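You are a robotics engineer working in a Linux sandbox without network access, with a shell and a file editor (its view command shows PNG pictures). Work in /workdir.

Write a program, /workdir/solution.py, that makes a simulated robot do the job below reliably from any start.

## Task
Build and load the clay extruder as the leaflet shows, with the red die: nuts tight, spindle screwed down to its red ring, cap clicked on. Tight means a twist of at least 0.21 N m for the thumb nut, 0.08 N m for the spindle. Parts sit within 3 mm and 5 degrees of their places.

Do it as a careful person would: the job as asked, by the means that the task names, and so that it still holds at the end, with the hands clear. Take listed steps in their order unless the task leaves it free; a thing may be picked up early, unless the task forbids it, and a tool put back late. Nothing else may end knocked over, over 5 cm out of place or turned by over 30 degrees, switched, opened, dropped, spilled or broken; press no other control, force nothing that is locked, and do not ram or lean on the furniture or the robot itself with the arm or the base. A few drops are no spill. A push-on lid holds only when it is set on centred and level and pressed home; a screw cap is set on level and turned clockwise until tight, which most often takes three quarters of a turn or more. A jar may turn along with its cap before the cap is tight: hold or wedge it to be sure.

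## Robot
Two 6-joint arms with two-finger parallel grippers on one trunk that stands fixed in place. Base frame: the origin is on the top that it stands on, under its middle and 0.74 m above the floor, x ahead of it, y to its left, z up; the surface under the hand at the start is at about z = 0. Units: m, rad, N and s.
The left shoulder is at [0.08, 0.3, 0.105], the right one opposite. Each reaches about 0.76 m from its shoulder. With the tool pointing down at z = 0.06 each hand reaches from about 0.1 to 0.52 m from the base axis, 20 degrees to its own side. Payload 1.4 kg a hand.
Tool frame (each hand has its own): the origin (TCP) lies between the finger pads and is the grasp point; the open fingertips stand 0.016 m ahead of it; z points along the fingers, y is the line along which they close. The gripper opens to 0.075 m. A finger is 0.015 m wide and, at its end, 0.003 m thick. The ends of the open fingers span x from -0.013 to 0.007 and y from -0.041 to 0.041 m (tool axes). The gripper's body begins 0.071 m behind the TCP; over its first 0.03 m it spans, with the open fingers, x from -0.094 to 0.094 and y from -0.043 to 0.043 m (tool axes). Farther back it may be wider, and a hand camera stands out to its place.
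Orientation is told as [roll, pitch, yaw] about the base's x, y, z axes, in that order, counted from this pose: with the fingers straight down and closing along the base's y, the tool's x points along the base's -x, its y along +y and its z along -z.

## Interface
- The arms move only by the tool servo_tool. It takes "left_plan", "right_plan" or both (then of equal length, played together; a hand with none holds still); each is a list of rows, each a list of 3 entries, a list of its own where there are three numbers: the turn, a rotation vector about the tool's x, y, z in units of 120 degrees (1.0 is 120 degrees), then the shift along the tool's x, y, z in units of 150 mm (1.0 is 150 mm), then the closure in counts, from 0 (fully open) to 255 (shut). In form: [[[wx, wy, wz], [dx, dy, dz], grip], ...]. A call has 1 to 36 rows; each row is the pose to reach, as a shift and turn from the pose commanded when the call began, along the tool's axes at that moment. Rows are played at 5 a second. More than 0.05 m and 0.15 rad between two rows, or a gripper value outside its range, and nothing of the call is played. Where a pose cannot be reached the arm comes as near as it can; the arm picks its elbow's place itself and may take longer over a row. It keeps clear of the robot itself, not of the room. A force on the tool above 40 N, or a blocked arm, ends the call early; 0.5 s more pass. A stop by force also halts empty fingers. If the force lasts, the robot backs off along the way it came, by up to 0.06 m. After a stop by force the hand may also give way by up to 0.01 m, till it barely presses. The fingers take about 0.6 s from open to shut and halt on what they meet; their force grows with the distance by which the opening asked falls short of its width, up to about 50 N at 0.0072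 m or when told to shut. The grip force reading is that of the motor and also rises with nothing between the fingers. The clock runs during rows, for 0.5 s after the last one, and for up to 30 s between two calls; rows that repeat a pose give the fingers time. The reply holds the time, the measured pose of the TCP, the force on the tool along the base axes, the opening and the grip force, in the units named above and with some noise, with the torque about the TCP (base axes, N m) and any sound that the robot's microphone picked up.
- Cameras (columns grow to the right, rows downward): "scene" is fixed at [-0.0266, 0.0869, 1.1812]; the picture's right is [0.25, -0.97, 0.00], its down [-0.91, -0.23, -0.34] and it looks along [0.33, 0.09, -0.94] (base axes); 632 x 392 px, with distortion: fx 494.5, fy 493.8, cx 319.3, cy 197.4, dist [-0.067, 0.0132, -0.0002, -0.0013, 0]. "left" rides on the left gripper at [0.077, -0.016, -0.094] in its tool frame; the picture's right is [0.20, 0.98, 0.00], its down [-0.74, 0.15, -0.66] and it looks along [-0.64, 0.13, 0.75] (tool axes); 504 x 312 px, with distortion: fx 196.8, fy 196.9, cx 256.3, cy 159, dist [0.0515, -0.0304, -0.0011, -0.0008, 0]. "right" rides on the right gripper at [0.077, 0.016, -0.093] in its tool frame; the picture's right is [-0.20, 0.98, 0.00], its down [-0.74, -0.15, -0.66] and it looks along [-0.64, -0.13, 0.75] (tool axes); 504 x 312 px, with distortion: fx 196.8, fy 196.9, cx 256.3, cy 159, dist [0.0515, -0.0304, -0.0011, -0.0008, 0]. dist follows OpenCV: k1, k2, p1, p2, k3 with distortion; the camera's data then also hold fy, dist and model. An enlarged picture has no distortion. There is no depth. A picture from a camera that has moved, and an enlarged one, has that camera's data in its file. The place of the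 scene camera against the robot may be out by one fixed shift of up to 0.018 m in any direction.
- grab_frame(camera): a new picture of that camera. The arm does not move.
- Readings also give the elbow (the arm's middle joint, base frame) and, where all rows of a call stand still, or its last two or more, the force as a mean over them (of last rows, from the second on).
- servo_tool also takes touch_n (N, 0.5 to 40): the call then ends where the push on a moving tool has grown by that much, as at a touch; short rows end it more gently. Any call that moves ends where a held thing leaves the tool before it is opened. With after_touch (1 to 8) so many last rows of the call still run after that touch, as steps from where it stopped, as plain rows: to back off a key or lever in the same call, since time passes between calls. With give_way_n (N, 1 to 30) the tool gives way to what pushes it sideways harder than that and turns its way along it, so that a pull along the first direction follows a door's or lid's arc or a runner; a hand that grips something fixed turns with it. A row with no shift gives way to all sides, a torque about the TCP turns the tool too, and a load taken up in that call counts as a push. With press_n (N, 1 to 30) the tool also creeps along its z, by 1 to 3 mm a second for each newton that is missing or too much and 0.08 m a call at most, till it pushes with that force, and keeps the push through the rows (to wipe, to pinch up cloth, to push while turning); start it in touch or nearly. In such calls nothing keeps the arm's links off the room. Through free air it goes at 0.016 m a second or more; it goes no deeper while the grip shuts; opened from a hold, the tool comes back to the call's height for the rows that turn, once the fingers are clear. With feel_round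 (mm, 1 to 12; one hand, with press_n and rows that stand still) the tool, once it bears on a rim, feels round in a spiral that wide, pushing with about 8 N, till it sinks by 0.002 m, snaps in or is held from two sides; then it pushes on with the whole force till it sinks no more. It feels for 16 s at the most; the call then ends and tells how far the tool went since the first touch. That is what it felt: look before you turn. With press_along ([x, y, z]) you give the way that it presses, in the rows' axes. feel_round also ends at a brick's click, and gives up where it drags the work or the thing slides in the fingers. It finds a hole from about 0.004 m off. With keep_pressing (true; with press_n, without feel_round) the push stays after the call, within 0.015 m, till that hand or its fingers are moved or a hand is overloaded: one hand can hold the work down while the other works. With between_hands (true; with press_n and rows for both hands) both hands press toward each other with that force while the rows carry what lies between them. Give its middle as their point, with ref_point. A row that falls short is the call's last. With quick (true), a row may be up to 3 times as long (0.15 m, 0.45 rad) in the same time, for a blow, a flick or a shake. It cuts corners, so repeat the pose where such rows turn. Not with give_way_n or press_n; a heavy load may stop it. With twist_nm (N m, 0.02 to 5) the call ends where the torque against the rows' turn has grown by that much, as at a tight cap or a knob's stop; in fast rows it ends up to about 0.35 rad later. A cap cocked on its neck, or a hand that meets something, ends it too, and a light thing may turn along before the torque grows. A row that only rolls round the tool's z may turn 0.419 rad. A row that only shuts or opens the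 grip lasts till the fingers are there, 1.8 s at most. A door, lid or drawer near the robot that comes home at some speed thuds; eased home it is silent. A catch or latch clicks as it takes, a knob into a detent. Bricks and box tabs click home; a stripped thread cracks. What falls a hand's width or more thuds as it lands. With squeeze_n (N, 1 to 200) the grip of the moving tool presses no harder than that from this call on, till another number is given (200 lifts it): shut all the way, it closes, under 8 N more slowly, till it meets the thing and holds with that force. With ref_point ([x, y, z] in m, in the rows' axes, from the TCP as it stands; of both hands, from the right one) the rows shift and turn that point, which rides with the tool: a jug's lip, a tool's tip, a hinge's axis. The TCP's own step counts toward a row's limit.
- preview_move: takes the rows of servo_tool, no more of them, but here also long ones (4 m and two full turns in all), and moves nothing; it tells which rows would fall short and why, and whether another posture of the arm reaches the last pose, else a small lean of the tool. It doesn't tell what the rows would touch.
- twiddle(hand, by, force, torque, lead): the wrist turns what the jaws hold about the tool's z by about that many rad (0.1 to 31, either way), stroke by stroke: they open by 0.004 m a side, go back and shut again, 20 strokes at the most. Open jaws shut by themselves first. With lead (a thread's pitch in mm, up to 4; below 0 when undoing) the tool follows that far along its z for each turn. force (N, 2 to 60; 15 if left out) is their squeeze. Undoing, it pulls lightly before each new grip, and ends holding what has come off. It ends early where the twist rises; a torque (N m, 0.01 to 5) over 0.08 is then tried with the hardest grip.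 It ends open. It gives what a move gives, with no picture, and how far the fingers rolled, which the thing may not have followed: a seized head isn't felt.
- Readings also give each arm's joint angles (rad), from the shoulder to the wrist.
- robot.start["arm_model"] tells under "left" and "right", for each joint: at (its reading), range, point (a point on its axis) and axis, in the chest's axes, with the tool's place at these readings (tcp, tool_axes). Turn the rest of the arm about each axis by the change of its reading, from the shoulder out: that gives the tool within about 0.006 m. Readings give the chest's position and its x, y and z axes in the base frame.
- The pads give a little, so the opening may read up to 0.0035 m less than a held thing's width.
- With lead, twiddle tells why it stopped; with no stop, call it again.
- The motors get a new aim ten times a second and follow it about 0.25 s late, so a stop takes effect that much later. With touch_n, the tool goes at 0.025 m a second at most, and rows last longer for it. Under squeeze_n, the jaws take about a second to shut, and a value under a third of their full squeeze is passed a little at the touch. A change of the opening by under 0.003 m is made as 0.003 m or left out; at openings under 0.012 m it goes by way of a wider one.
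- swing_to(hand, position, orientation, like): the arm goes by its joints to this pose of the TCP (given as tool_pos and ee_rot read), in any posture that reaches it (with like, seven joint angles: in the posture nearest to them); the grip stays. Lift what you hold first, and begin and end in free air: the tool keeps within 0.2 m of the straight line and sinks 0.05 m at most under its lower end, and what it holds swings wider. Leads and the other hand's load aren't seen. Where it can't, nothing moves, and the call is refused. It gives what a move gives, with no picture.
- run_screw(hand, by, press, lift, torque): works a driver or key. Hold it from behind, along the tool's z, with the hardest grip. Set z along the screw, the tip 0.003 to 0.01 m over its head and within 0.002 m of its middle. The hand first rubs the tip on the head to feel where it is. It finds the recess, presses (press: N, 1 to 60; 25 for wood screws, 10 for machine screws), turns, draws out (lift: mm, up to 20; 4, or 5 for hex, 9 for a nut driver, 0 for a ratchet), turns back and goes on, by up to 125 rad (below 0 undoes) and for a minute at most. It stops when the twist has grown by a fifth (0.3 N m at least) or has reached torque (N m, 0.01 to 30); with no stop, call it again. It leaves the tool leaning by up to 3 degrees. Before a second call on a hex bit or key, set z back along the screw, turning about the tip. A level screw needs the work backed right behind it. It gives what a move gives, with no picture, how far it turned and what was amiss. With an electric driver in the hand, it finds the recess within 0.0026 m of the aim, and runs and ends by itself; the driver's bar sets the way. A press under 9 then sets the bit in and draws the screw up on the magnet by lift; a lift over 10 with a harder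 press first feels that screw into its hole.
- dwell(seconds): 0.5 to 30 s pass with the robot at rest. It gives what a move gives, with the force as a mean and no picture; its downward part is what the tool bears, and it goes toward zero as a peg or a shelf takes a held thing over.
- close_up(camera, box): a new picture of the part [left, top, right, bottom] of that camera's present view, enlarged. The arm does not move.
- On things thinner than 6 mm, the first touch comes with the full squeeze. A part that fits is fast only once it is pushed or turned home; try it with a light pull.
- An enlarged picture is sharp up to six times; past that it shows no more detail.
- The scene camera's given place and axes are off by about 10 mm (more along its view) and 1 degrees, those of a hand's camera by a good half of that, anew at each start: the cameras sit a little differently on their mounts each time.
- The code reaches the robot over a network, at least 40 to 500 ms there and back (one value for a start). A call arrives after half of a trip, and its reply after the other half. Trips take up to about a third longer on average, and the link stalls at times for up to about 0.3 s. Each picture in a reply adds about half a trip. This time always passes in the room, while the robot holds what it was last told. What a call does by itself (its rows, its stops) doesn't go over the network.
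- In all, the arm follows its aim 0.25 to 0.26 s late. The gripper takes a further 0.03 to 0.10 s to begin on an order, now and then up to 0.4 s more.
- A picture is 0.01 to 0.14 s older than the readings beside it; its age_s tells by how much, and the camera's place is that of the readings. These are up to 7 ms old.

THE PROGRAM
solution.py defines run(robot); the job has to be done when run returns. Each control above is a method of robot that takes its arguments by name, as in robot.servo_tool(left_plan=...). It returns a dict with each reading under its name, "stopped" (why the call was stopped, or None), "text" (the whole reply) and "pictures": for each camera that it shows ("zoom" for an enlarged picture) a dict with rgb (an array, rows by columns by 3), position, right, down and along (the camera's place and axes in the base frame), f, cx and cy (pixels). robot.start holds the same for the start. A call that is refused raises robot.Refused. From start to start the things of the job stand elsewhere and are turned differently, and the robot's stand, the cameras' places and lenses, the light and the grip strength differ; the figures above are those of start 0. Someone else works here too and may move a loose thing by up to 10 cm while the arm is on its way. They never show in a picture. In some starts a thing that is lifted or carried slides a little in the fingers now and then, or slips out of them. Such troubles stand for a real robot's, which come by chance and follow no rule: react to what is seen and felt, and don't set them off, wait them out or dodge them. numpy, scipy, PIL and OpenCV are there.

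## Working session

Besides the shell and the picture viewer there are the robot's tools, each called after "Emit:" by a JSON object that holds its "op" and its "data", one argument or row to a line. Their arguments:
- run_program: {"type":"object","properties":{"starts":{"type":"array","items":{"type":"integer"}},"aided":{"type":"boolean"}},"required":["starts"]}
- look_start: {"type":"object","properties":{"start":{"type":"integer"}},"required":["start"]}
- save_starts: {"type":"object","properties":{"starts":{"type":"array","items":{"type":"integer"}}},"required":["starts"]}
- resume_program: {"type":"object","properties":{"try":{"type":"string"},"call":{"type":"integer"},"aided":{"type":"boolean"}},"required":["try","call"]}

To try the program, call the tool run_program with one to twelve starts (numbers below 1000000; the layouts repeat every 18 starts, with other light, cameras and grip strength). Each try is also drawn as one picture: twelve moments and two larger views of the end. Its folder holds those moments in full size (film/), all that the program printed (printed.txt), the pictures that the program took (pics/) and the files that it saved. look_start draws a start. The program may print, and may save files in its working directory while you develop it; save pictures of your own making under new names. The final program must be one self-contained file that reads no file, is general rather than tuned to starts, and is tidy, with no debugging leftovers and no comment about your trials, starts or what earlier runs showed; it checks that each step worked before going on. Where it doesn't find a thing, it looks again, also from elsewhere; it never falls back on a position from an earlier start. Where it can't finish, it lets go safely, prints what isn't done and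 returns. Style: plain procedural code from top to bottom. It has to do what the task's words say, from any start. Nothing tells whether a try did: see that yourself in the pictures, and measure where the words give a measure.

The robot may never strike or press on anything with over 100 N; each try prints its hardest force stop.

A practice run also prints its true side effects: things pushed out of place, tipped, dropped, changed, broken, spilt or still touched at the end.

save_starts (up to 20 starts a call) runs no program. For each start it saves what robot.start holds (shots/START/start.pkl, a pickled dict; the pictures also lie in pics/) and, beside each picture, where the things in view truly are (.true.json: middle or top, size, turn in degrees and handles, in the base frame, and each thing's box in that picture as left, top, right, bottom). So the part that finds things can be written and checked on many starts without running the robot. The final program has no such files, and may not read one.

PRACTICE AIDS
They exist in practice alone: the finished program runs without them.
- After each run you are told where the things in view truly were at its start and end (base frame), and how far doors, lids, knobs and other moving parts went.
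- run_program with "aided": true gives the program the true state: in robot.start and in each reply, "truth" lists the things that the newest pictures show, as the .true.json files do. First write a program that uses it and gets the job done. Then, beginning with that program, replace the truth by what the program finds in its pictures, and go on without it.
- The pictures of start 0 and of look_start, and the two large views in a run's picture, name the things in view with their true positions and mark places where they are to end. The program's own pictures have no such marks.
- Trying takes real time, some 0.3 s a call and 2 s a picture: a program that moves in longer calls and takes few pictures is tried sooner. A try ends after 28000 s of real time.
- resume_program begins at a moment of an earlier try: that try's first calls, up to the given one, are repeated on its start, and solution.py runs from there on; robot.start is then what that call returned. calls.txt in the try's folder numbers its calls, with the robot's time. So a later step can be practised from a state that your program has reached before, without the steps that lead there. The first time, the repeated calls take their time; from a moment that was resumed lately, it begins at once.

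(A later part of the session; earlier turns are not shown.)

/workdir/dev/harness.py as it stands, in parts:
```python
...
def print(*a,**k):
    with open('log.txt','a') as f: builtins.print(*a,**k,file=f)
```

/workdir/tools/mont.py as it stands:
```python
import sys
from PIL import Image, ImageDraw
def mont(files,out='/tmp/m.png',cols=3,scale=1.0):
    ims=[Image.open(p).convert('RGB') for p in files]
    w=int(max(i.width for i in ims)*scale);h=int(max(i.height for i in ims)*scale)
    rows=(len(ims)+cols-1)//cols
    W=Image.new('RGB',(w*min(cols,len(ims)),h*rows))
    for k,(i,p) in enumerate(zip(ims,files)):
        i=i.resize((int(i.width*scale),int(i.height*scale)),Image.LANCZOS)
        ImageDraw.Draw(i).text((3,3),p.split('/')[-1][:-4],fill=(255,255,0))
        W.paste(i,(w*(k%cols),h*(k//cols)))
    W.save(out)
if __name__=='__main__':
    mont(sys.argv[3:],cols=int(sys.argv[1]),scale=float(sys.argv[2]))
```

Emit:
{"op": "run_program", "data": {
  "starts": [110,111,112,113,114,115,116,117,118,119,120,121]
}}

```text
start 110: the program ran to its end; ended at 2137 s after 941 calls; force stops 0; side effects: none; picture: runs/082_start110/film.png
truly, at the start (base frame, m): strap die middle [0.124, 0.472, 0.008], turned 78.0 degrees; extruder barrel middle [0.462, 0.355, 0.043], turned -130.0 degrees; clay slug middle [0.481, 0.197, 0.015], turned 161.0 degrees; clay slug middle [0.421, 0.54, 0.015], turned 60.0 degrees; piston middle [0.39, 0.443, 0.018], turned 134.0 degrees; crosshead middle [0.2, 0.082, 0.007], turned -30.0 degrees; wing handle middle [0.195, 0.252, 0.009], turned 11.0 degrees; thumb nut middle [0.401, -0.053, 0.008], turned -60.0 degrees; thumb nut middle [0.498, 0.135, 0.008], turned 173.0 degrees; spindle middle [0.47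, 0.032, 0.013], turned 49.0 degrees; lock cap middle [0.349, -0.047, 0.009], turned 28.0 degrees; long ware board middle [0.48, -0.2, 0.006], turned -88.0 degrees; spindle block middle [0.425, 0.1, 0.017], turned -90.0 degrees; star die middle [0.255, 0.43, 0.008], turned -70.0 degrees; leaflet middle [0.655, 0.506, 0.133], turned -91.0 degrees; coil die middle [0.265, 0.61, 0.008], turned -70.0 degrees
truly, at the end (base frame, m): extruder barrel middle [0.359, 0.3, 0.105], turned -100.0 degrees; clay slug middle [0.358, 0.299, 0.113], turned 170.0 degrees; clay slug middle [0.361, 0.301, 0.083], turned 30.0 degrees; piston middle [0.359, 0.3, 0.146], turned 103.0 degrees; crosshead middle [0.359, 0.299, 0.174], turned -90.0 degrees; wing handle middle [0.36, 0.3, 0.248], turned 90.0 degrees; thumb nut middle [0.36, 0.244, 0.189], turned -18.0 degrees; thumb nut middle [0.36, 0.356, 0.189], turned -160.0 degrees; spindle middle [0.359, 0.299, 0.215], turned -141.0 degrees; lock cap middle [0.359, 0.299, 0.266], turned 74.0 degrees
Setback: the arm was stopped on its way (stopped in row 10 (left hand): the held thing left the tool; the commanded pose is now the measured one).
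Setback: the fingers have missed the crosshead.
Setback: the crosshead is no longer between the fingers.
The extruder is built and loaded.

start 111: the program ran to its end; ended at 2558 s after 984 calls; force stops 0; side effects: none; picture: runs/082_start111/film.png
truly, at the start (base frame, m): strap die middle [0.174, -0.071, 0.008], turned 154.0 degrees; extruder barrel middle [0.366, 0.051, 0.043], turned 20.0 degrees; clay slug middle [0.469, -0.053, 0.015], turned -175.0 degrees; clay slug middle [0.524, -0.369, 0.015], turned -121.0 degrees; piston middle [0.439, -0.165, 0.018], turned -132.0 degrees; crosshead middle [0.288, -0.479, 0.007], turned -99.0 degrees; wing handle middle [0.29, -0.313, 0.009], turned 88.0 degrees; thumb nut middle [0.216, -0.382, 0.008], turned -29.0 degrees; thumb nut middle [0.134, -0.458, 0.008], turned -165.0 degrees; spindle middle [0.302, -0.621, 0.012], turned 11.0 degrees; lock cap middle [0.465, -0.385, 0.009], turned -67.0 degrees; bagged clay middle [0.45, 0.25, 0.043], turned -94.0 degrees; spindle block middle [0.425, -0.5, 0.017], turned -90.0 degrees; coil die middle [0.265, 0.01, 0.008], turned -70.0 degrees; long ware board middle [0.48, -0.8, 0.006], turned -88.0 degrees; leaflet middle [0.623, -0.065, 0.133], turned -87.0 degrees
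truly, at the end (base frame, m): extruder barrel middle [0.361, -0.299, 0.105], turned -25.0 degrees; piston middle [0.361, -0.299, 0.146], turned -147.0 degrees; crosshead middle [0.36, -0.299, 0.174], turned 90.0 degrees; wing handle middle [0.361, -0.299, 0.248], turned -90.0 degrees; thumb nut middle [0.36, -0.244, 0.189], turned 51.0 degrees; thumb nut middle [0.36, -0.356, 0.189], turned -16.0 degrees; spindle middle [0.36, -0.299, 0.215], turned -133.0 degrees; lock cap middle [0.36, -0.299, 0.266], turned -113.0 degrees; spindle block middle [0.425, -0.5, 0.017], turned -90.0 degrees
The extruder is built and loaded.

start 112: the program ran to its end; ended at 2249 s after 824 calls; force stops 0; side effects: none; picture: runs/082_start112/film.png
truly, at the start (base frame, m): strap die middle [0.246, -0.291, 0.008], turned 112.0 degrees; extruder barrel middle [0.482, -0.252, 0.043], turned -43.0 degrees; clay slug middle [0.405, -0.128, 0.015], turned -31.0 degrees; clay slug middle [0.162, -0.352, 0.015], turned -101.0 degrees; piston middle [0.502, -0.063, 0.018], turned -19.0 degrees; crosshead middle [0.348, -0.428, 0.007], turned 5.0 degrees; wing handle middle [0.185, -0.464, 0.009], turned -23.0 degrees; thumb nut middle [0.498, -0.44, 0.008], turned 127.0 degrees; thumb nut middle [0.19, -0.662, 0.008], turned 81.0 degrees; spindle middle [0.189, -0.573, 0.012], turned -101.0 degrees; lock cap middle [0.307, -0.642, 0.009], turned 177.0 degrees; bagged clay middle [0.45, 0.25, 0.043], turned -94.0 degrees; spindle block middle [0.425, -0.5, 0.017], turned -90.0 degrees; coil die middle [0.265, 0.01, 0.008], turned -70.0 degrees; long ware board middle [0.48, -0.8, 0.006], turned -88.0 degrees; leaflet middle [0.657, -0.069, 0.133], turned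 -90.0 degrees
truly, at the end (base frame, m): strap die middle [0.36, -0.3, 0.06], turned -90.0 degrees; extruder barrel middle [0.36, -0.3, 0.105], turned -73.0 degrees; piston middle [0.36, -0.3, 0.146], turned -49.0 degrees; crosshead middle [0.361, -0.299, 0.174], turned -90.0 degrees; wing handle middle [0.361, -0.299, 0.248], turned 90.0 degrees; thumb nut middle [0.36, -0.356, 0.189], turned 135.0 degrees; thumb nut middle [0.36, -0.244, 0.189], turned -174.0 degrees; spindle middle [0.361, -0.299, 0.215], turned -115.0 degrees; lock cap middle [0.361, -0.299, 0.266], turned -138.0 degrees; spindle block middle [0.425, -0.5, 0.017], turned -90.0 degrees
Setback: the arm was stopped on its way (stopped in row 7 (right hand): the held thing left the tool; the commanded pose is now the measured one).
The extruder is built and loaded.

start 113: the program ran to its end; ended at 2165 s after 832 calls; force stops 0; side effects: none; picture: runs/082_start113/film.png
truly, at the start (base frame, m): strap die middle [0.084, -0.083, 0.008], turned 104.0 degrees; extruder barrel middle [0.38, 0.045, 0.043], turned -58.0 degrees; clay slug middle [0.216, -0.383, 0.015], turned 149.0 degrees; clay slug middle [0.449, -0.07, 0.015], turned 12.0 degrees; piston middle [0.382, 0.135, 0.018], turned 58.0 degrees; crosshead middle [0.502, -0.189, 0.007], turned -87.0 degrees; wing handle middle [0.302, -0.311, 0.009], turned 111.0 degrees; thumb nut middle [0.141, -0.152, 0.008], turned 94.0 degrees; thumb nut middle [0.229, -0.234, 0.008], turned -102.0 degrees; spindle middle [0.181, -0.491, 0.012], turned 157.0 degrees; lock cap middle [0.495, -0.407, 0.009], turned 143.0 degrees; bagged clay middle [0.45, 0.35, 0.043], turned -94.0 degrees; spindle block middle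 [0.425, -0.4, 0.017], turned -90.0 degrees; coil die middle [0.265, 0.11, 0.008], turned -70.0 degrees; star die middle [0.255, -0.07, 0.008], turned -70.0 degrees; leaflet middle [0.661, 0.037, 0.133], turned -88.0 degrees
truly, at the end (base frame, m): extruder barrel middle [0.36, -0.2, 0.105], turned -101.0 degrees; piston middle [0.36, -0.201, 0.146], turned 13.0 degrees; crosshead middle [0.36, -0.201, 0.174], turned -89.0 degrees; wing handle middle [0.361, -0.2, 0.248], turned 90.0 degrees; thumb nut middle [0.36, -0.256, 0.189], turned 8.0 degrees; thumb nut middle [0.36, -0.144, 0.189], turned -23.0 degrees; spindle middle [0.36, -0.201, 0.215], turned -94.0 degrees; lock cap middle [0.36, -0.201, 0.266], turned 161.0 degrees; spindle block middle [0.425, -0.4, 0.017], turned -90.0 degrees
The extruder is built and loaded.

start 114: the program ran to its end; ended at 2894 s after 1126 calls; force stops 0; side effects: none; picture: runs/082_start114/film.png
truly, at the start (base frame, m): strap die middle [0.099, 0.466, 0.008], turned 156.0 degrees; extruder barrel middle [0.491, 0.329, 0.043], turned 177.0 degrees; clay slug middle [0.394, 0.632, 0.015], turned -59.0 degrees; clay slug middle [0.488, 0.572, 0.015], turned 80.0 degrees; piston middle [0.433, 0.501, 0.018], turned -159.0 degrees; crosshead middle [0.104, 0.117, 0.007], turned 132.0 degrees; wing handle middle [0.217, 0.324, 0.009], turned 25.0 degrees; thumb nut middle [0.468, 0.189, 0.008], turned -18.0 degrees; thumb nut middle [0.282, 0.038, 0.008], turned -96.0 degrees; spindle middle [0.502, 0.058, 0.013], turned -73.0 degrees; lock cap middle [0.173, 0.217, 0.009], turned 27.0 degrees; coil die middle [0.265, 0.61, 0.008], turned -70.0 degrees; long ware board middle [0.48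, -0.2, 0.006], turned -88.0 degrees; star die middle [0.255, 0.43, 0.008], turned -70.0 degrees; bagged clay middle [0.45, 0.85, 0.043], turned -94.0 degrees; spindle block middle [0.425, 0.1, 0.017], turned -90.0 degrees
truly, at the end (base frame, m): extruder barrel middle [0.359, 0.3, 0.105], turned 132.0 degrees; clay slug middle [0.361, 0.301, 0.113], turned -103.0 degrees; clay slug middle [0.358, 0.3, 0.083], turned 41.0 degrees; piston middle [0.359, 0.301, 0.146], turned 173.0 degrees; crosshead middle [0.359, 0.301, 0.174], turned 90.0 degrees; wing handle middle [0.36, 0.301, 0.248], turned 91.0 degrees; thumb nut middle [0.36, 0.356, 0.189], turned -7.0 degrees; thumb nut middle [0.36, 0.244, 0.189], turned -46.0 degrees; spindle middle [0.359, 0.301, 0.215], turned -104.0 degrees; lock cap middle [0.359, 0.301, 0.266], turned -2.0 degrees; star die middle [0.255, 0.43, 0.008], turned -70.0 degrees; coil die middle [0.265, 0.61, 0.008], turned -70.0 degrees
Setback: the arm was stopped on its way (stopped in row 13 (left hand): the held thing left the tool; the commanded pose is now the measured one).
The extruder is built and loaded.

start 115: the program ran to its end; ended at 2116 s after 831 calls; force stops 0; side effects: none; picture: runs/082_start115/film.png
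truly, at the start (base frame, m): strap die middle [0.232, 0.298, 0.008], turned -24.0 degrees; extruder barrel middle [0.149, 0.429, 0.043], turned 46.0 degrees; clay slug middle [0.473, 0.282, 0.015], turned -59.0 degrees; clay slug middle [0.362, 0.603, 0.015], turned -4.0 degrees; piston middle [0.463, 0.561, 0.018], turned 74.0 degrees; crosshead middle [0.158, 0.078, 0.007], turned -6.0 degrees; wing handle middle [0.207, 0.179, 0.009], turned -36.0 degrees; thumb nut middle [0.464, 0.361, 0.008], turned 102.0 degrees; thumb nut middle [0.311, 0.169, 0.008], turned 78.0 degrees; spindle middle [0.524, 0.174, 0.013], turned 5.0 degrees; lock cap middle [0.274, 0.073, 0.009], turned 115.0 degrees; long ware board middle [0.48, -0.2, 0.006], turned -88.0 degrees; star die middle [0.255, 0.43, 0.008], turned -70.0 degrees; spindle block middle [0.425, 0.1, 0.017], turned -90.0 degrees; coil die middle [0.265, 0.61, 0.008], turned -70.0 degrees; leaflet middle [0.636, 0.525, 0.133], turned -89.0 degrees
truly, at the end (base frame, m): strap die middle [0.361, 0.3, 0.06], turned -89.0 degrees; extruder barrel middle [0.36, 0.3, 0.105], turned -45.0 degrees; clay slug middle [0.361, 0.299, 0.113], turned -90.0 degrees; clay slug middle [0.36, 0.301, 0.083], turned -49.0 degrees; piston middle [0.36, 0.3, 0.146], turned 44.0 degrees; crosshead middle [0.361, 0.3, 0.174], turned 90.0 degrees; wing handle middle [0.361, 0.3, 0.248], turned 91.0 degrees; thumb nut middle [0.36, 0.244, 0.189], turned 28.0 degrees; thumb nut middle [0.36, 0.356, 0.189], turned 144.0 degrees; spindle middle [0.361, 0.3, 0.215], turned -129.0 degrees; lock cap middle [0.361, 0.3, 0.266], turned 160.0 degrees; star die middle [0.255, 0.438, 0.008], turned -70.0 degrees; coil die middle [0.265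, 0.61, 0.008], turned -70.0 degrees
The extruder is built and loaded.

start 116: the program ran to its end; ended at 2266 s after 1012 calls; force stops 0; side effects: none; picture: runs/082_start116/film.png
truly, at the start (base frame, m): strap die middle [0.366, 0.607, 0.008], turned -117.0 degrees; extruder barrel middle [0.493, 0.566, 0.043], turned -167.0 degrees; clay slug middle [0.293, 0.481, 0.015], turned 83.0 degrees; clay slug middle [0.437, 0.286, 0.015], turned 17.0 degrees; piston middle [0.438, 0.392, 0.018], turned -81.0 degrees; crosshead middle [0.506, 0.175, 0.007], turned 50.0 degrees; wing handle middle [0.204, 0.23, 0.009], turned 149.0 degrees; thumb nut middle [0.508, 0.281, 0.008], turned -8.0 degrees; thumb nut middle [0.277, -0.058, 0.008], turned -113.0 degrees; spindle middle [0.408, 0.131, 0.012], turned -73.0 degrees; lock cap middle [0.213, 0.149, 0.009], turned -32.0 degrees; coil die middle [0.265, 0.56, 0.008], turned -70.0 degrees; long ware board middle [0.48, -0.25, 0.006], turned -88.0 degrees; star die middle [0.255, 0.38, 0.008], turned -70.0 degrees; bagged clay middle [0.45, 0.8, 0.043], turned -94.0 degrees; spindle block middle [0.425, 0.05, 0.017], turned -90.0 degrees
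truly, at the end (base frame, m): strap die middle [0.36, 0.25, 0.06], turned -90.0 degrees; extruder barrel middle [0.36, 0.251, 0.105], turned 164.0 degrees; clay slug middle [0.359, 0.25, 0.113], turned 28.0 degrees; clay slug middle [0.361, 0.251, 0.083], turned -58.0 degrees; piston middle [0.36, 0.25, 0.146], turned -111.0 degrees; crosshead middle [0.36, 0.251, 0.174], turned -89.0 degrees; wing handle middle [0.36, 0.25, 0.248], turned -90.0 degrees; thumb nut middle [0.36, 0.306, 0.189], turned -25.0 degrees; thumb nut middle [0.36, 0.194, 0.189], turned -47.0 degrees; spindle middle [0.36, 0.251, 0.215], turned -123.0 degrees; lock cap middle [0.36, 0.251, 0.266], turned 44.0 degrees; coil die middle [0.265, 0.56, 0.008], turned -70.0 degrees; star die middle [0.255, 0.38, 0.008], turned -70.0 degrees
Setback: the die is no longer between the fingers.
Setback: the arm was stopped on its way (stopped in row 14 (left hand): the held thing left the tool; the commanded pose is now the measured one).
The extruder is built and loaded.

start 117: the program ran to its end; ended at 2104 s after 857 calls; force stops 0; side effects: none; picture: runs/082_start117/film.png
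truly, at the start (base frame, m): strap die middle [0.128, -0.181, 0.008], turned -101.0 degrees; extruder barrel middle [0.46, -0.029, 0.043], turned -121.0 degrees; clay slug middle [0.387, -0.328, 0.015], turned -174.0 degrees; clay slug middle [0.483, -0.123, 0.015], turned 48.0 degrees; piston middle [0.492, 0.104, 0.018], turned 69.0 degrees; crosshead middle [0.243, -0.415, 0.007], turned -177.0 degrees; wing handle middle [0.25, -0.334, 0.009], turned -173.0 degrees; thumb nut middle [0.306, -0.519, 0.008], turned 103.0 degrees; thumb nut middle [0.194, -0.527, 0.008], turned -15.0 degrees; spindle middle [0.535, -0.468, 0.012], turned 82.0 degrees; lock cap middle [0.462, -0.245, 0.009], turned 155.0 degrees; bagged clay middle [0.45, 0.35, 0.043], turned -94.0 degrees; coil die middle [0.265, 0.11, 0.008], turned -70.0 degrees; spindle block middle [0.425, -0.4, 0.017], turned -90.0 degrees; leaflet middle [0.649, 0.008, 0.133], turned -88.0 degrees; long ware board middle [0.48, -0.7, 0.006], turned -88.0 degrees
truly, at the end (base frame, m): extruder barrel middle [0.36, -0.2, 0.105], turned -151.0 degrees; piston middle [0.36, -0.2, 0.146], turned 37.0 degrees; crosshead middle [0.36, -0.2, 0.174], turned -90.0 degrees; wing handle middle [0.361, -0.2, 0.248], turned 90.0 degrees; thumb nut middle [0.36, -0.144, 0.189], turned -140.0 degrees; thumb nut middle [0.36, -0.256, 0.189], turned 78.0 degrees; spindle middle [0.36, -0.2, 0.215], turned -127.0 degrees; lock cap middle [0.36, -0.2, 0.266], turned 95.0 degrees; spindle block middle [0.425, -0.4, 0.017], turned -90.0 degrees
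The extruder is built and loaded.

start 118: the program ran to its end; ended at 2215 s after 953 calls; force stops 0; side effects: none; picture: runs/082_start118/film.png
truly, at the start (base frame, m): strap die middle [0.427, 0.037, 0.008], turned -159.0 degrees; extruder barrel middle [0.166, -0.13, 0.043], turned 178.0 degrees; clay slug middle [0.508, -0.246, 0.015], turned 98.0 degrees; clay slug middle [0.489, -0.065, 0.015], turned -128.0 degrees; piston middle [0.351, 0.129, 0.018], turned 11.0 degrees; crosshead middle [0.17, -0.511, 0.007], turned 109.0 degrees; wing handle middle [0.197, -0.241, 0.009], turned 7.0 degrees; thumb nut middle [0.349, -0.545, 0.008], turned -34.0 degrees; thumb nut middle [0.328, -0.388, 0.008], turned -54.0 degrees; lock cap middle [0.278, -0.522, 0.009], turned 124.0 degrees; bagged clay middle [0.45, 0.35, 0.043], turned -94.0 degrees; spindle block middle [0.425, -0.4, 0.017], turned -90.0 degrees; coil die middle [0.265, 0.11, 0.008], turned -70.0 degrees; star die middle [0.255, -0.07, 0.008], turned -70.0 degrees; leaflet middle [0.652, 0.021, 0.133], turned -93.0 degrees; long ware board middle [0.48, -0.7, 0.006], turned -88.0 degrees
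truly, at the end (base frame, m): strap die middle [0.36, -0.2, 0.06], turned -90.0 degrees; extruder barrel middle [0.359, -0.2, 0.105], turned 136.0 degrees; piston middle [0.359, -0.2, 0.146], turned -33.0 degrees; crosshead middle [0.359, -0.2, 0.174], turned -90.0 degrees; wing handle middle [0.36, -0.2, 0.248], turned 91.0 degrees; thumb nut middle [0.36, -0.256, 0.189], turned 38.0 degrees; thumb nut middle [0.36, -0.144, 0.189], turned 5.0 degrees; spindle middle [0.359, -0.2, 0.215], turned -108.0 degrees; lock cap middle [0.359, -0.2, 0.266], turned -175.0 degrees
The extruder is built and loaded.

start 119: the program ran to its end; ended at 2368 s after 1049 calls; force stops 0; side effects: none; picture: runs/082_start119/film.png
truly, at the start (base frame, m): strap die middle [0.397, 0.634, 0.008], turned 106.0 degrees; extruder barrel middle [0.451, 0.451, 0.043], turned 35.0 degrees; clay slug middle [0.358, 0.188, 0.015], turned -84.0 degrees; clay slug middle [0.144, 0.447, 0.015], turned -115.0 degrees; piston middle [0.446, 0.344, 0.018], turned 48.0 degrees; crosshead middle [0.525, 0.215, 0.007], turned -164.0 degrees; wing handle middle [0.268, 0.262, 0.009], turned -116.0 degrees; thumb nut middle [0.338, 0.125, 0.008], turned -62.0 degrees; thumb nut middle [0.239, 0.126, 0.008], turned -156.0 degrees; spindle middle [0.09, 0.077, 0.012], turned 126.0 degrees; lock cap middle [0.415, 0.169, 0.009], turned -12.0 degrees; long ware board middle [0.48, -0.2, 0.006], turned -88.0 degrees; spindle block middle [0.425, 0.1, 0.017], turned -90.0 degrees; star die middle [0.255, 0.43, 0.008], turned -70.0 degrees; leaflet middle [0.634, 0.529, 0.133], turned -97.0 degrees; coil die middle [0.265, 0.61, 0.008], turned -70.0 degrees
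truly, at the end (base frame, m): strap die middle [0.359, 0.3, 0.06], turned 90.0 degrees; extruder barrel middle [0.359, 0.3, 0.105], turned 18.0 degrees; clay slug middle [0.358, 0.3, 0.113], turned -143.0 degrees; piston middle [0.359, 0.3, 0.146], turned 93.0 degrees; crosshead middle [0.361, 0.299, 0.174], turned -90.0 degrees; wing handle middle [0.361, 0.299, 0.248], turned 89.0 degrees; thumb nut middle [0.36, 0.244, 0.189], turned -16.0 degrees; thumb nut middle [0.36, 0.356, 0.189], turned -84.0 degrees; spindle middle [0.361, 0.299, 0.215], turned -111.0 degrees; lock cap middle [0.361, 0.299, 0.266], turned 26.0 degrees; star die middle [0.255, 0.43, 0.008], turned -70.0 degrees; coil die middle [0.265, 0.61, 0.008], turned -70.0 degrees
Setback: the fingers have missed the cap.
The extruder is built and loaded.

start 120: the program ran to its end; ended at 2094 s after 949 calls; force stops 0; side effects: none; picture: runs/082_start120/film.png
truly, at the start (base frame, m): strap die middle [0.483, -0.017, 0.008], turned 48.0 degrees; extruder barrel middle [0.484, -0.222, 0.043], turned 3.0 degrees; clay slug middle [0.147, -0.166, 0.015], turned -173.0 degrees; clay slug middle [0.378, 0.034, 0.015], turned -164.0 degrees; piston middle [0.458, 0.12, 0.018], turned 149.0 degrees; crosshead middle [0.319, -0.527, 0.007], turned 155.0 degrees; wing handle middle [0.175, 0.039, 0.009], turned 176.0 degrees; thumb nut middle [0.316, -0.358, 0.008], turned 152.0 degrees; thumb nut middle [0.171, -0.427, 0.008], turned 63.0 degrees; spindle middle [0.201, -0.301, 0.012], turned -112.0 degrees; lock cap middle [0.222, -0.43, 0.009], turned 137.0 degrees; bagged clay middle [0.45, 0.35, 0.043], turned -94.0 degrees; coil die middle [0.265, 0.11, 0.008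], turned -70.0 degrees; spindle block middle [0.425, -0.4, 0.017], turned -90.0 degrees; long ware board middle [0.48, -0.7, 0.006], turned -88.0 degrees; leaflet middle [0.656, -0.023, 0.133], turned -92.0 degrees
truly, at the end (base frame, m): strap die middle [0.36, -0.201, 0.06], turned -90.0 degrees; extruder barrel middle [0.36, -0.2, 0.105], turned 4.0 degrees; clay slug middle [0.362, -0.2, 0.083], turned 164.0 degrees; piston middle [0.36, -0.201, 0.146], turned 119.0 degrees; crosshead middle [0.36, -0.201, 0.174], turned -90.0 degrees; wing handle middle [0.361, -0.201, 0.248], turned 91.0 degrees; thumb nut middle [0.36, -0.144, 0.189], turned -158.0 degrees; thumb nut middle [0.36, -0.256, 0.189], turned -176.0 degrees; spindle middle [0.36, -0.201, 0.215], turned -118.0 degrees; lock cap middle [0.36, -0.201, 0.266], turned -147.0 degrees; spindle block middle [0.425, -0.4, 0.017], turned -90.0 degrees
The extruder is built and loaded.

start 121: the program ran to its end; ended at 1951 s after 819 calls; force stops 0; side effects: none; picture: runs/082_start121/film.png
truly, at the start (base frame, m): strap die middle [0.241, 0.348, 0.008], turned -4.0 degrees; extruder barrel middle [0.394, 0.666, 0.043], turned -133.0 degrees; clay slug middle [0.38, 0.538, 0.015], turned 82.0 degrees; clay slug middle [0.48, 0.632, 0.015], turned 43.0 degrees; piston middle [0.456, 0.398, 0.018], turned 176.0 degrees; crosshead middle [0.255, 0.127, 0.007], turned -85.0 degrees; wing handle middle [0.118, 0.48, 0.009], turned -70.0 degrees; thumb nut middle [0.178, 0.063, 0.008], turned -169.0 degrees; thumb nut middle [0.333, 0.139, 0.008], turned 141.0 degrees; spindle middle [0.188, 0.282, 0.013], turned 177.0 degrees; lock cap middle [0.168, 0.175, 0.009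], turned 130.0 degrees; coil die middle [0.265, 0.61, 0.008], turned -70.0 degrees; long ware board middle [0.48, -0.2, 0.006], turned -88.0 degrees; star die middle [0.255, 0.43, 0.008], turned -70.0 degrees; bagged clay middle [0.45, 0.85, 0.043], turned -94.0 degrees; spindle block middle [0.425, 0.1, 0.017], turned -90.0 degrees
truly, at the end (base frame, m): strap die middle [0.359, 0.3, 0.06], turned -90.0 degrees; extruder barrel middle [0.359, 0.3, 0.105], turned -178.0 degrees; clay slug middle [0.36, 0.298, 0.083], turned 46.0 degrees; clay slug middle [0.358, 0.3, 0.113], turned 3.0 degrees; piston middle [0.359, 0.3, 0.146], turned -169.0 degrees; crosshead middle [0.36, 0.299, 0.174], turned -89.0 degrees; wing handle middle [0.361, 0.3, 0.248], turned -91.0 degrees; thumb nut middle [0.36, 0.356, 0.189], turned -91.0 degrees; thumb nut middle [0.36, 0.244, 0.189], turned -180.0 degrees; spindle middle [0.36, 0.299, 0.215], turned -112.0 degrees; lock cap middle [0.36, 0.299, 0.266], turned 130.0 degrees; star die middle [0.255, 0.43, 0.008], turned -70.0 degrees; coil die middle [0.265, 0.61, 0.008], turned -70.0 degrees
The extruder is built and loaded.
```

View /workdir/runs/082_start114/film.png

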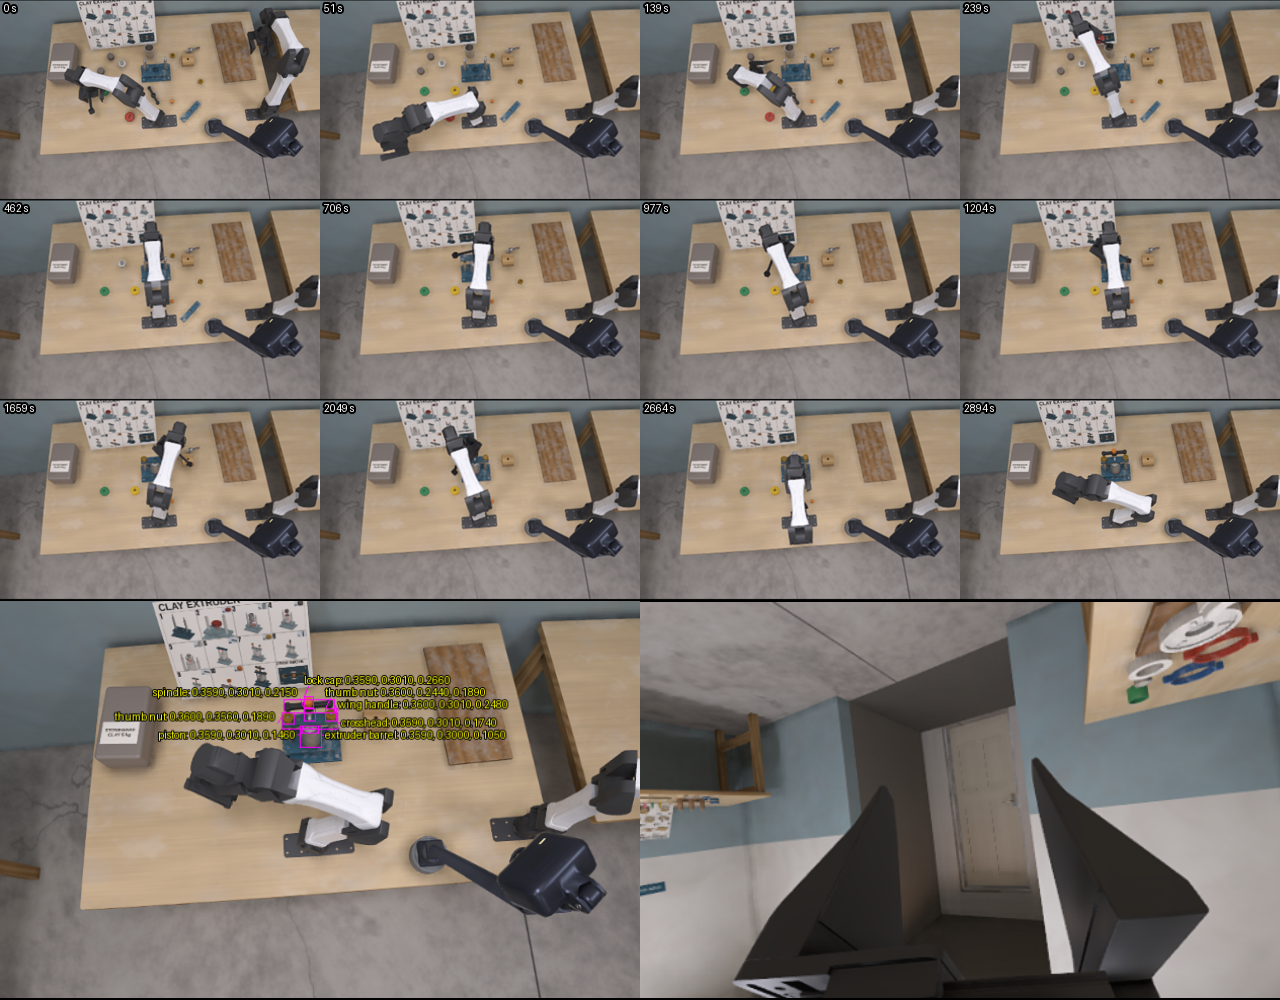

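```bash
cd /workdir; cp solution.py old/solution_082.py; head -5 runs/082_start114/calls.txt | cut -c1-300; grep -h -i "HEARD" runs/08[01]_*/log.txt | awk '{$NF=""; print}' | sort | uniq -c; grep -c "" runs/082_start11[45]/calls.txt; cat tools/pt.py
```

```text
1 1.0 s swing_to
2 2.1 s swing_to
3 7.0 s servo_tool
4 11.8 s servo_tool
5 16.6 s servo_tool
     22 HEARD snap 
runs/082_start114/calls.txt:1126
runs/082_start115/calls.txt:831
# pics of a run between two times: pt.py RUN t0 t1 [cols scale]
import sys,glob,re,subprocess
run,t0,t1=sys.argv[1],float(sys.argv[2]),float(sys.argv[3])
C=[l.split() for l in open(f'runs/{run}/calls.txt')]
P=sorted(glob.glob(f'runs/{run}/pics/*_zoom.png'),key=lambda f:int(re.search(r'/(\d+)_',f.split('pics')[1])[1]))
Z=[c for c in C if c[3]=='close_up']
print(len(P),len(Z))
F=[p for p,c in zip(P,Z) if t0<=float(c[1])<=t1];print([(c[0],c[1],p.split('/')[-1][:-9]) for p,c in zip(P,Z) if t0<=float(c[1])<=t1])
subprocess.run(['python3','tools/mont.py',*(sys.argv[4:6] or ['4','.8']),*F])
```

```bash
cd /workdir && ls runs/082_start115/film | head -20; python3 - <<'E'
import glob,cv2,numpy as np
for f in sorted(glob.glob('runs/082_start115/film/*')):
    im=cv2.imread(f)
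    if im is None: continue
    h=cv2.cvtColor(im,cv2.COLOR_BGR2HSV)
    m=((h[...,0]>19)&(h[...,0]<30)&(h[...,1]>165)&(h[...,2]>130)).astype(np.uint8)
    n,l,s,c=cv2.connectedComponentsWithStats(m)
    print(f.split('/')[-1],im.shape,[(np.round(c[i],1).tolist(),int(s[i,4])) for i in range(1,n) if s[i,4]>60])
E
```

```text
00_0s.png
01_49s.png
02_101s.png
03_177s.png
04_281s.png
05_451s.png
06_743s.png
07_936s.png
08_1155s.png
09_1443s.png
10_1778s.png
11_2116s.png
00_0s.png (400, 640, 3) [([321.4, 283.0], 468)]
01_49s.png (400, 640, 3) [([321.2, 283.1], 467)]
02_101s.png (400, 640, 3) [([321.2, 283.2], 476)]
03_177s.png (400, 640, 3) [([321.2, 283.1], 466)]
04_281s.png (400, 640, 3) [([321.2, 283.2], 474)]
05_451s.png (400, 640, 3) [([321.2, 283.3], 478)]
06_743s.png (400, 640, 3) [([321.3, 283.2], 482)]
07_936s.png (400, 640, 3) [([321.3, 283.2], 484)]
08_1155s.png (400, 640, 3) [([321.3, 283.2], 481)]
09_1443s.png (400, 640, 3) [([321.3, 283.2], 468)]
10_1778s.png (400, 640, 3) [([319.0, 285.9], 487)]
11_2116s.png (400, 640, 3) [([319.3, 285.1], 443)]
```

```bash
cd /workdir && python3 tools/pt.py 082_start115 1443 1600 4 .6 | cut -c1-900; awk '$2>1440 && $2<1560' runs/082_start115/calls.txt | tr '\n' ';' | cut -c1-2500
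```

```text
192 192
[('588', '1456.8', '649'), ('591', '1464.0', '652'), ('592', '1465.5', '653'), ('593', '1465.9', '654'), ('596', '1472.2', '657'), ('606', '1487.9', '667'), ('610', '1514.8', '671'), ('612', '1516.6', '673'), ('613', '1517.0', '674')]
582 1443.5 s servo_tool;583 1449.7 s servo_tool;584 1451.5 s servo_tool;585 1453.0 s servo_tool;586 1454.2 s servo_tool;587 1456.7 s servo_tool;588 1456.8 s close_up;589 1462.4 s servo_tool;590 1463.9 s servo_tool;591 1464.0 s close_up;592 1465.5 s close_up;593 1465.9 s close_up;594 1467.8 s servo_tool;595 1472.1 s servo_tool;596 1472.2 s close_up;597 1474.8 s servo_tool;598 1476.9 s servo_tool;599 1478.3 s servo_tool;600 1479.8 s servo_tool;601 1481.2 s servo_tool;602 1482.6 s servo_tool;603 1484.1 s servo_tool;604 1485.9 s servo_tool;605 1487.8 s servo_tool;606 1487.9 s close_up;607 1501.1 s servo_tool;608 1508.9 s servo_tool;609 1514.7 s servo_tool;610 1514.8 s close_up;611 1516.5 s servo_tool;612 1516.6 s close_up;613 1517.0 s close_up;614 1518.5 s servo_tool;615 1520.0 s servo_tool;616 1521.4 s servo_tool;617 1522.8 s servo_tool;618 1524.4 s servo_tool;619 1525.8 s servo_tool;620 1527.2 s servo_tool;621 1528.7 s servo_tool;622 1530.5 s servo_tool;623 1532.1 s servo_tool;624 1533.6 s servo_tool;625 1535.0 s servo_tool;626 1536.4 s servo_tool;627 1538.3 s servo_tool;628 1548.1 s servo_tool;629 1549.5 s servo_tool;630 1554.4 s servo_tool;631 1556.4 s servo_tool;
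```

View /tmp/m.png

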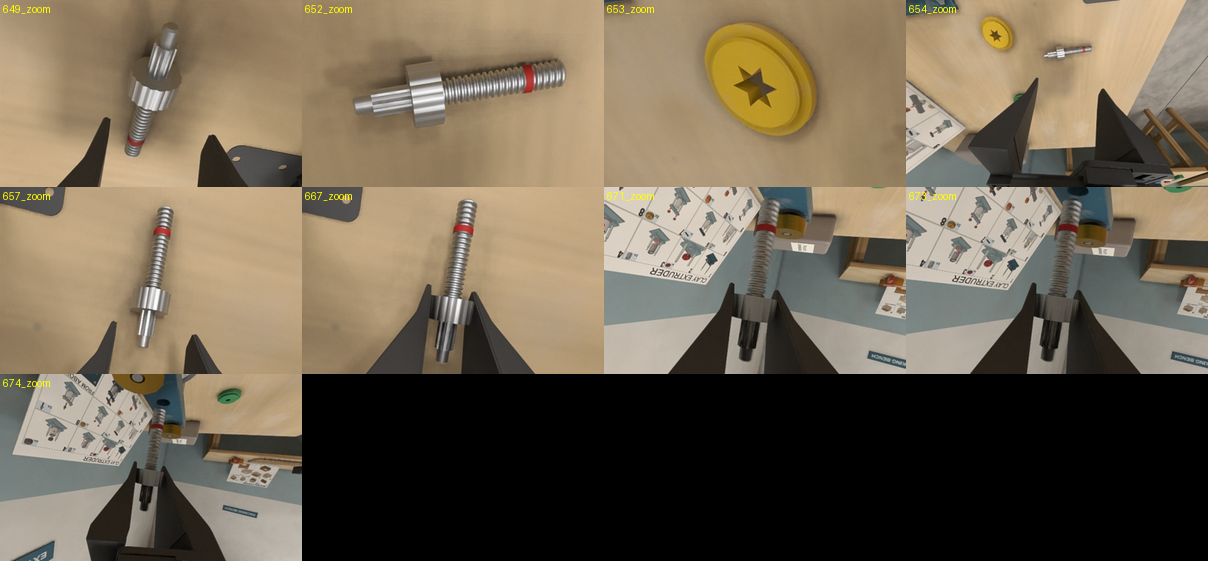

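```bash
cd /workdir && python3 - <<'E'
for run in ('114','111'):
    C=[l.split() for l in open(f'runs/082_start{run}/calls.txt')]
    Z=[float(c[1]) for c in C if c[3]=='close_up']
    # groups of pictures
    g=[[Z[0],Z[0],1]]
    for t in Z[1:]:
        if t-g[-1][1]>45: g.append([t,t,1])
        else: g[-1][1]=t; g[-1][2]+=1
    print(run,[(round(a),round(b),n) for a,b,n in g], [c for c in C if c[3]=='dwell'][-1])
E
```

```text
114 [(22, 465, 96), (519, 699, 27), (744, 790, 9), (1208, 1255, 8), (1709, 1840, 14), (2360, 2889, 151)] ['312', '634.1', 's', 'dwell']
111 [(22, 536, 133), (585, 808, 30), (1209, 1328, 35), (1720, 1840, 13), (2300, 2553, 26)] ['100', '178.1', 's', 'dwell']
```

```bash
cd /workdir && python3 tools/pt.py 082_start114 2360 2560 8 .31 | cut -c1-1800
```

```text
305 305
[('855', '2360.4', '925'), ('856', '2361.1', '926'), ('861', '2373.7', '931'), ('862', '2374.6', '932'), ('863', '2377.2', '933'), ('864', '2378.4', '934'), ('865', '2379.3', '935'), ('866', '2380.1', '936'), ('867', '2380.9', '937'), ('868', '2381.8', '938'), ('869', '2383.0', '939'), ('870', '2383.8', '940'), ('871', '2384.7', '941'), ('872', '2385.6', '942'), ('874', '2390.0', '944'), ('875', '2391.4', '945'), ('876', '2393.6', '946'), ('877', '2394.5', '947'), ('878', '2396.8', '948'), ('880', '2403.3', '951'), ('881', '2404.6', '952'), ('882', '2405.4', '953'), ('883', '2406.3', '954'), ('884', '2407.2', '955'), ('887', '2412.6', '958'), ('888', '2413.9', '959'), ('889', '2414.7', '960'), ('890', '2415.5', '961'), ('891', '2416.4', '962'), ('894', '2423.8', '965'), ('895', '2424.7', '966'), ('896', '2426.0', '967'), ('897', '2426.9', '968'), ('898', '2427.7', '969'), ('899', '2428.5', '970'), ('902', '2438.8', '973'), ('903', '2439.7', '974'), ('904', '2440.9', '975'), ('905',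 '2441.7', '976'), ('906', '2442.5', '977'), ('907', '2443.3', '978'), ('910', '2453.8', '981'), ('911', '2454.7', '982'), ('912', '2455.9', '983'), ('913', '2456.8', '984'), ('914', '2457.5', '985'), ('915', '2458.4', '986'), ('919', '2471.7', '990'), ('920', '2473.0', '991'), ('921', '2475.2', '992'), ('922', '2478.1', '993'), ('923', '2480.2', '994'), ('926', '2485.3', '997'), ('927', '2486.2', '998'), ('928', '2487.4', '999'), ('929', '2489.7', '1000'), ('930', '2492.3', '1001'), ('931', '2493.2', '1002'), ('934', '2502.0', '1005'), ('935', '2502.9', '1006'), ('936', '2504.1', '1007'), ('937', '2505.0', '1008'), ('938', '2505.8', '1009'), ('939', '2506.6', '1010'), ('942', '2512.3', '1013'), ('943', '2513.6', '1014'), ('944', '2516.1', '1015'), ('945', '2518.7', '1016'), ('946', '2520.9', 
```

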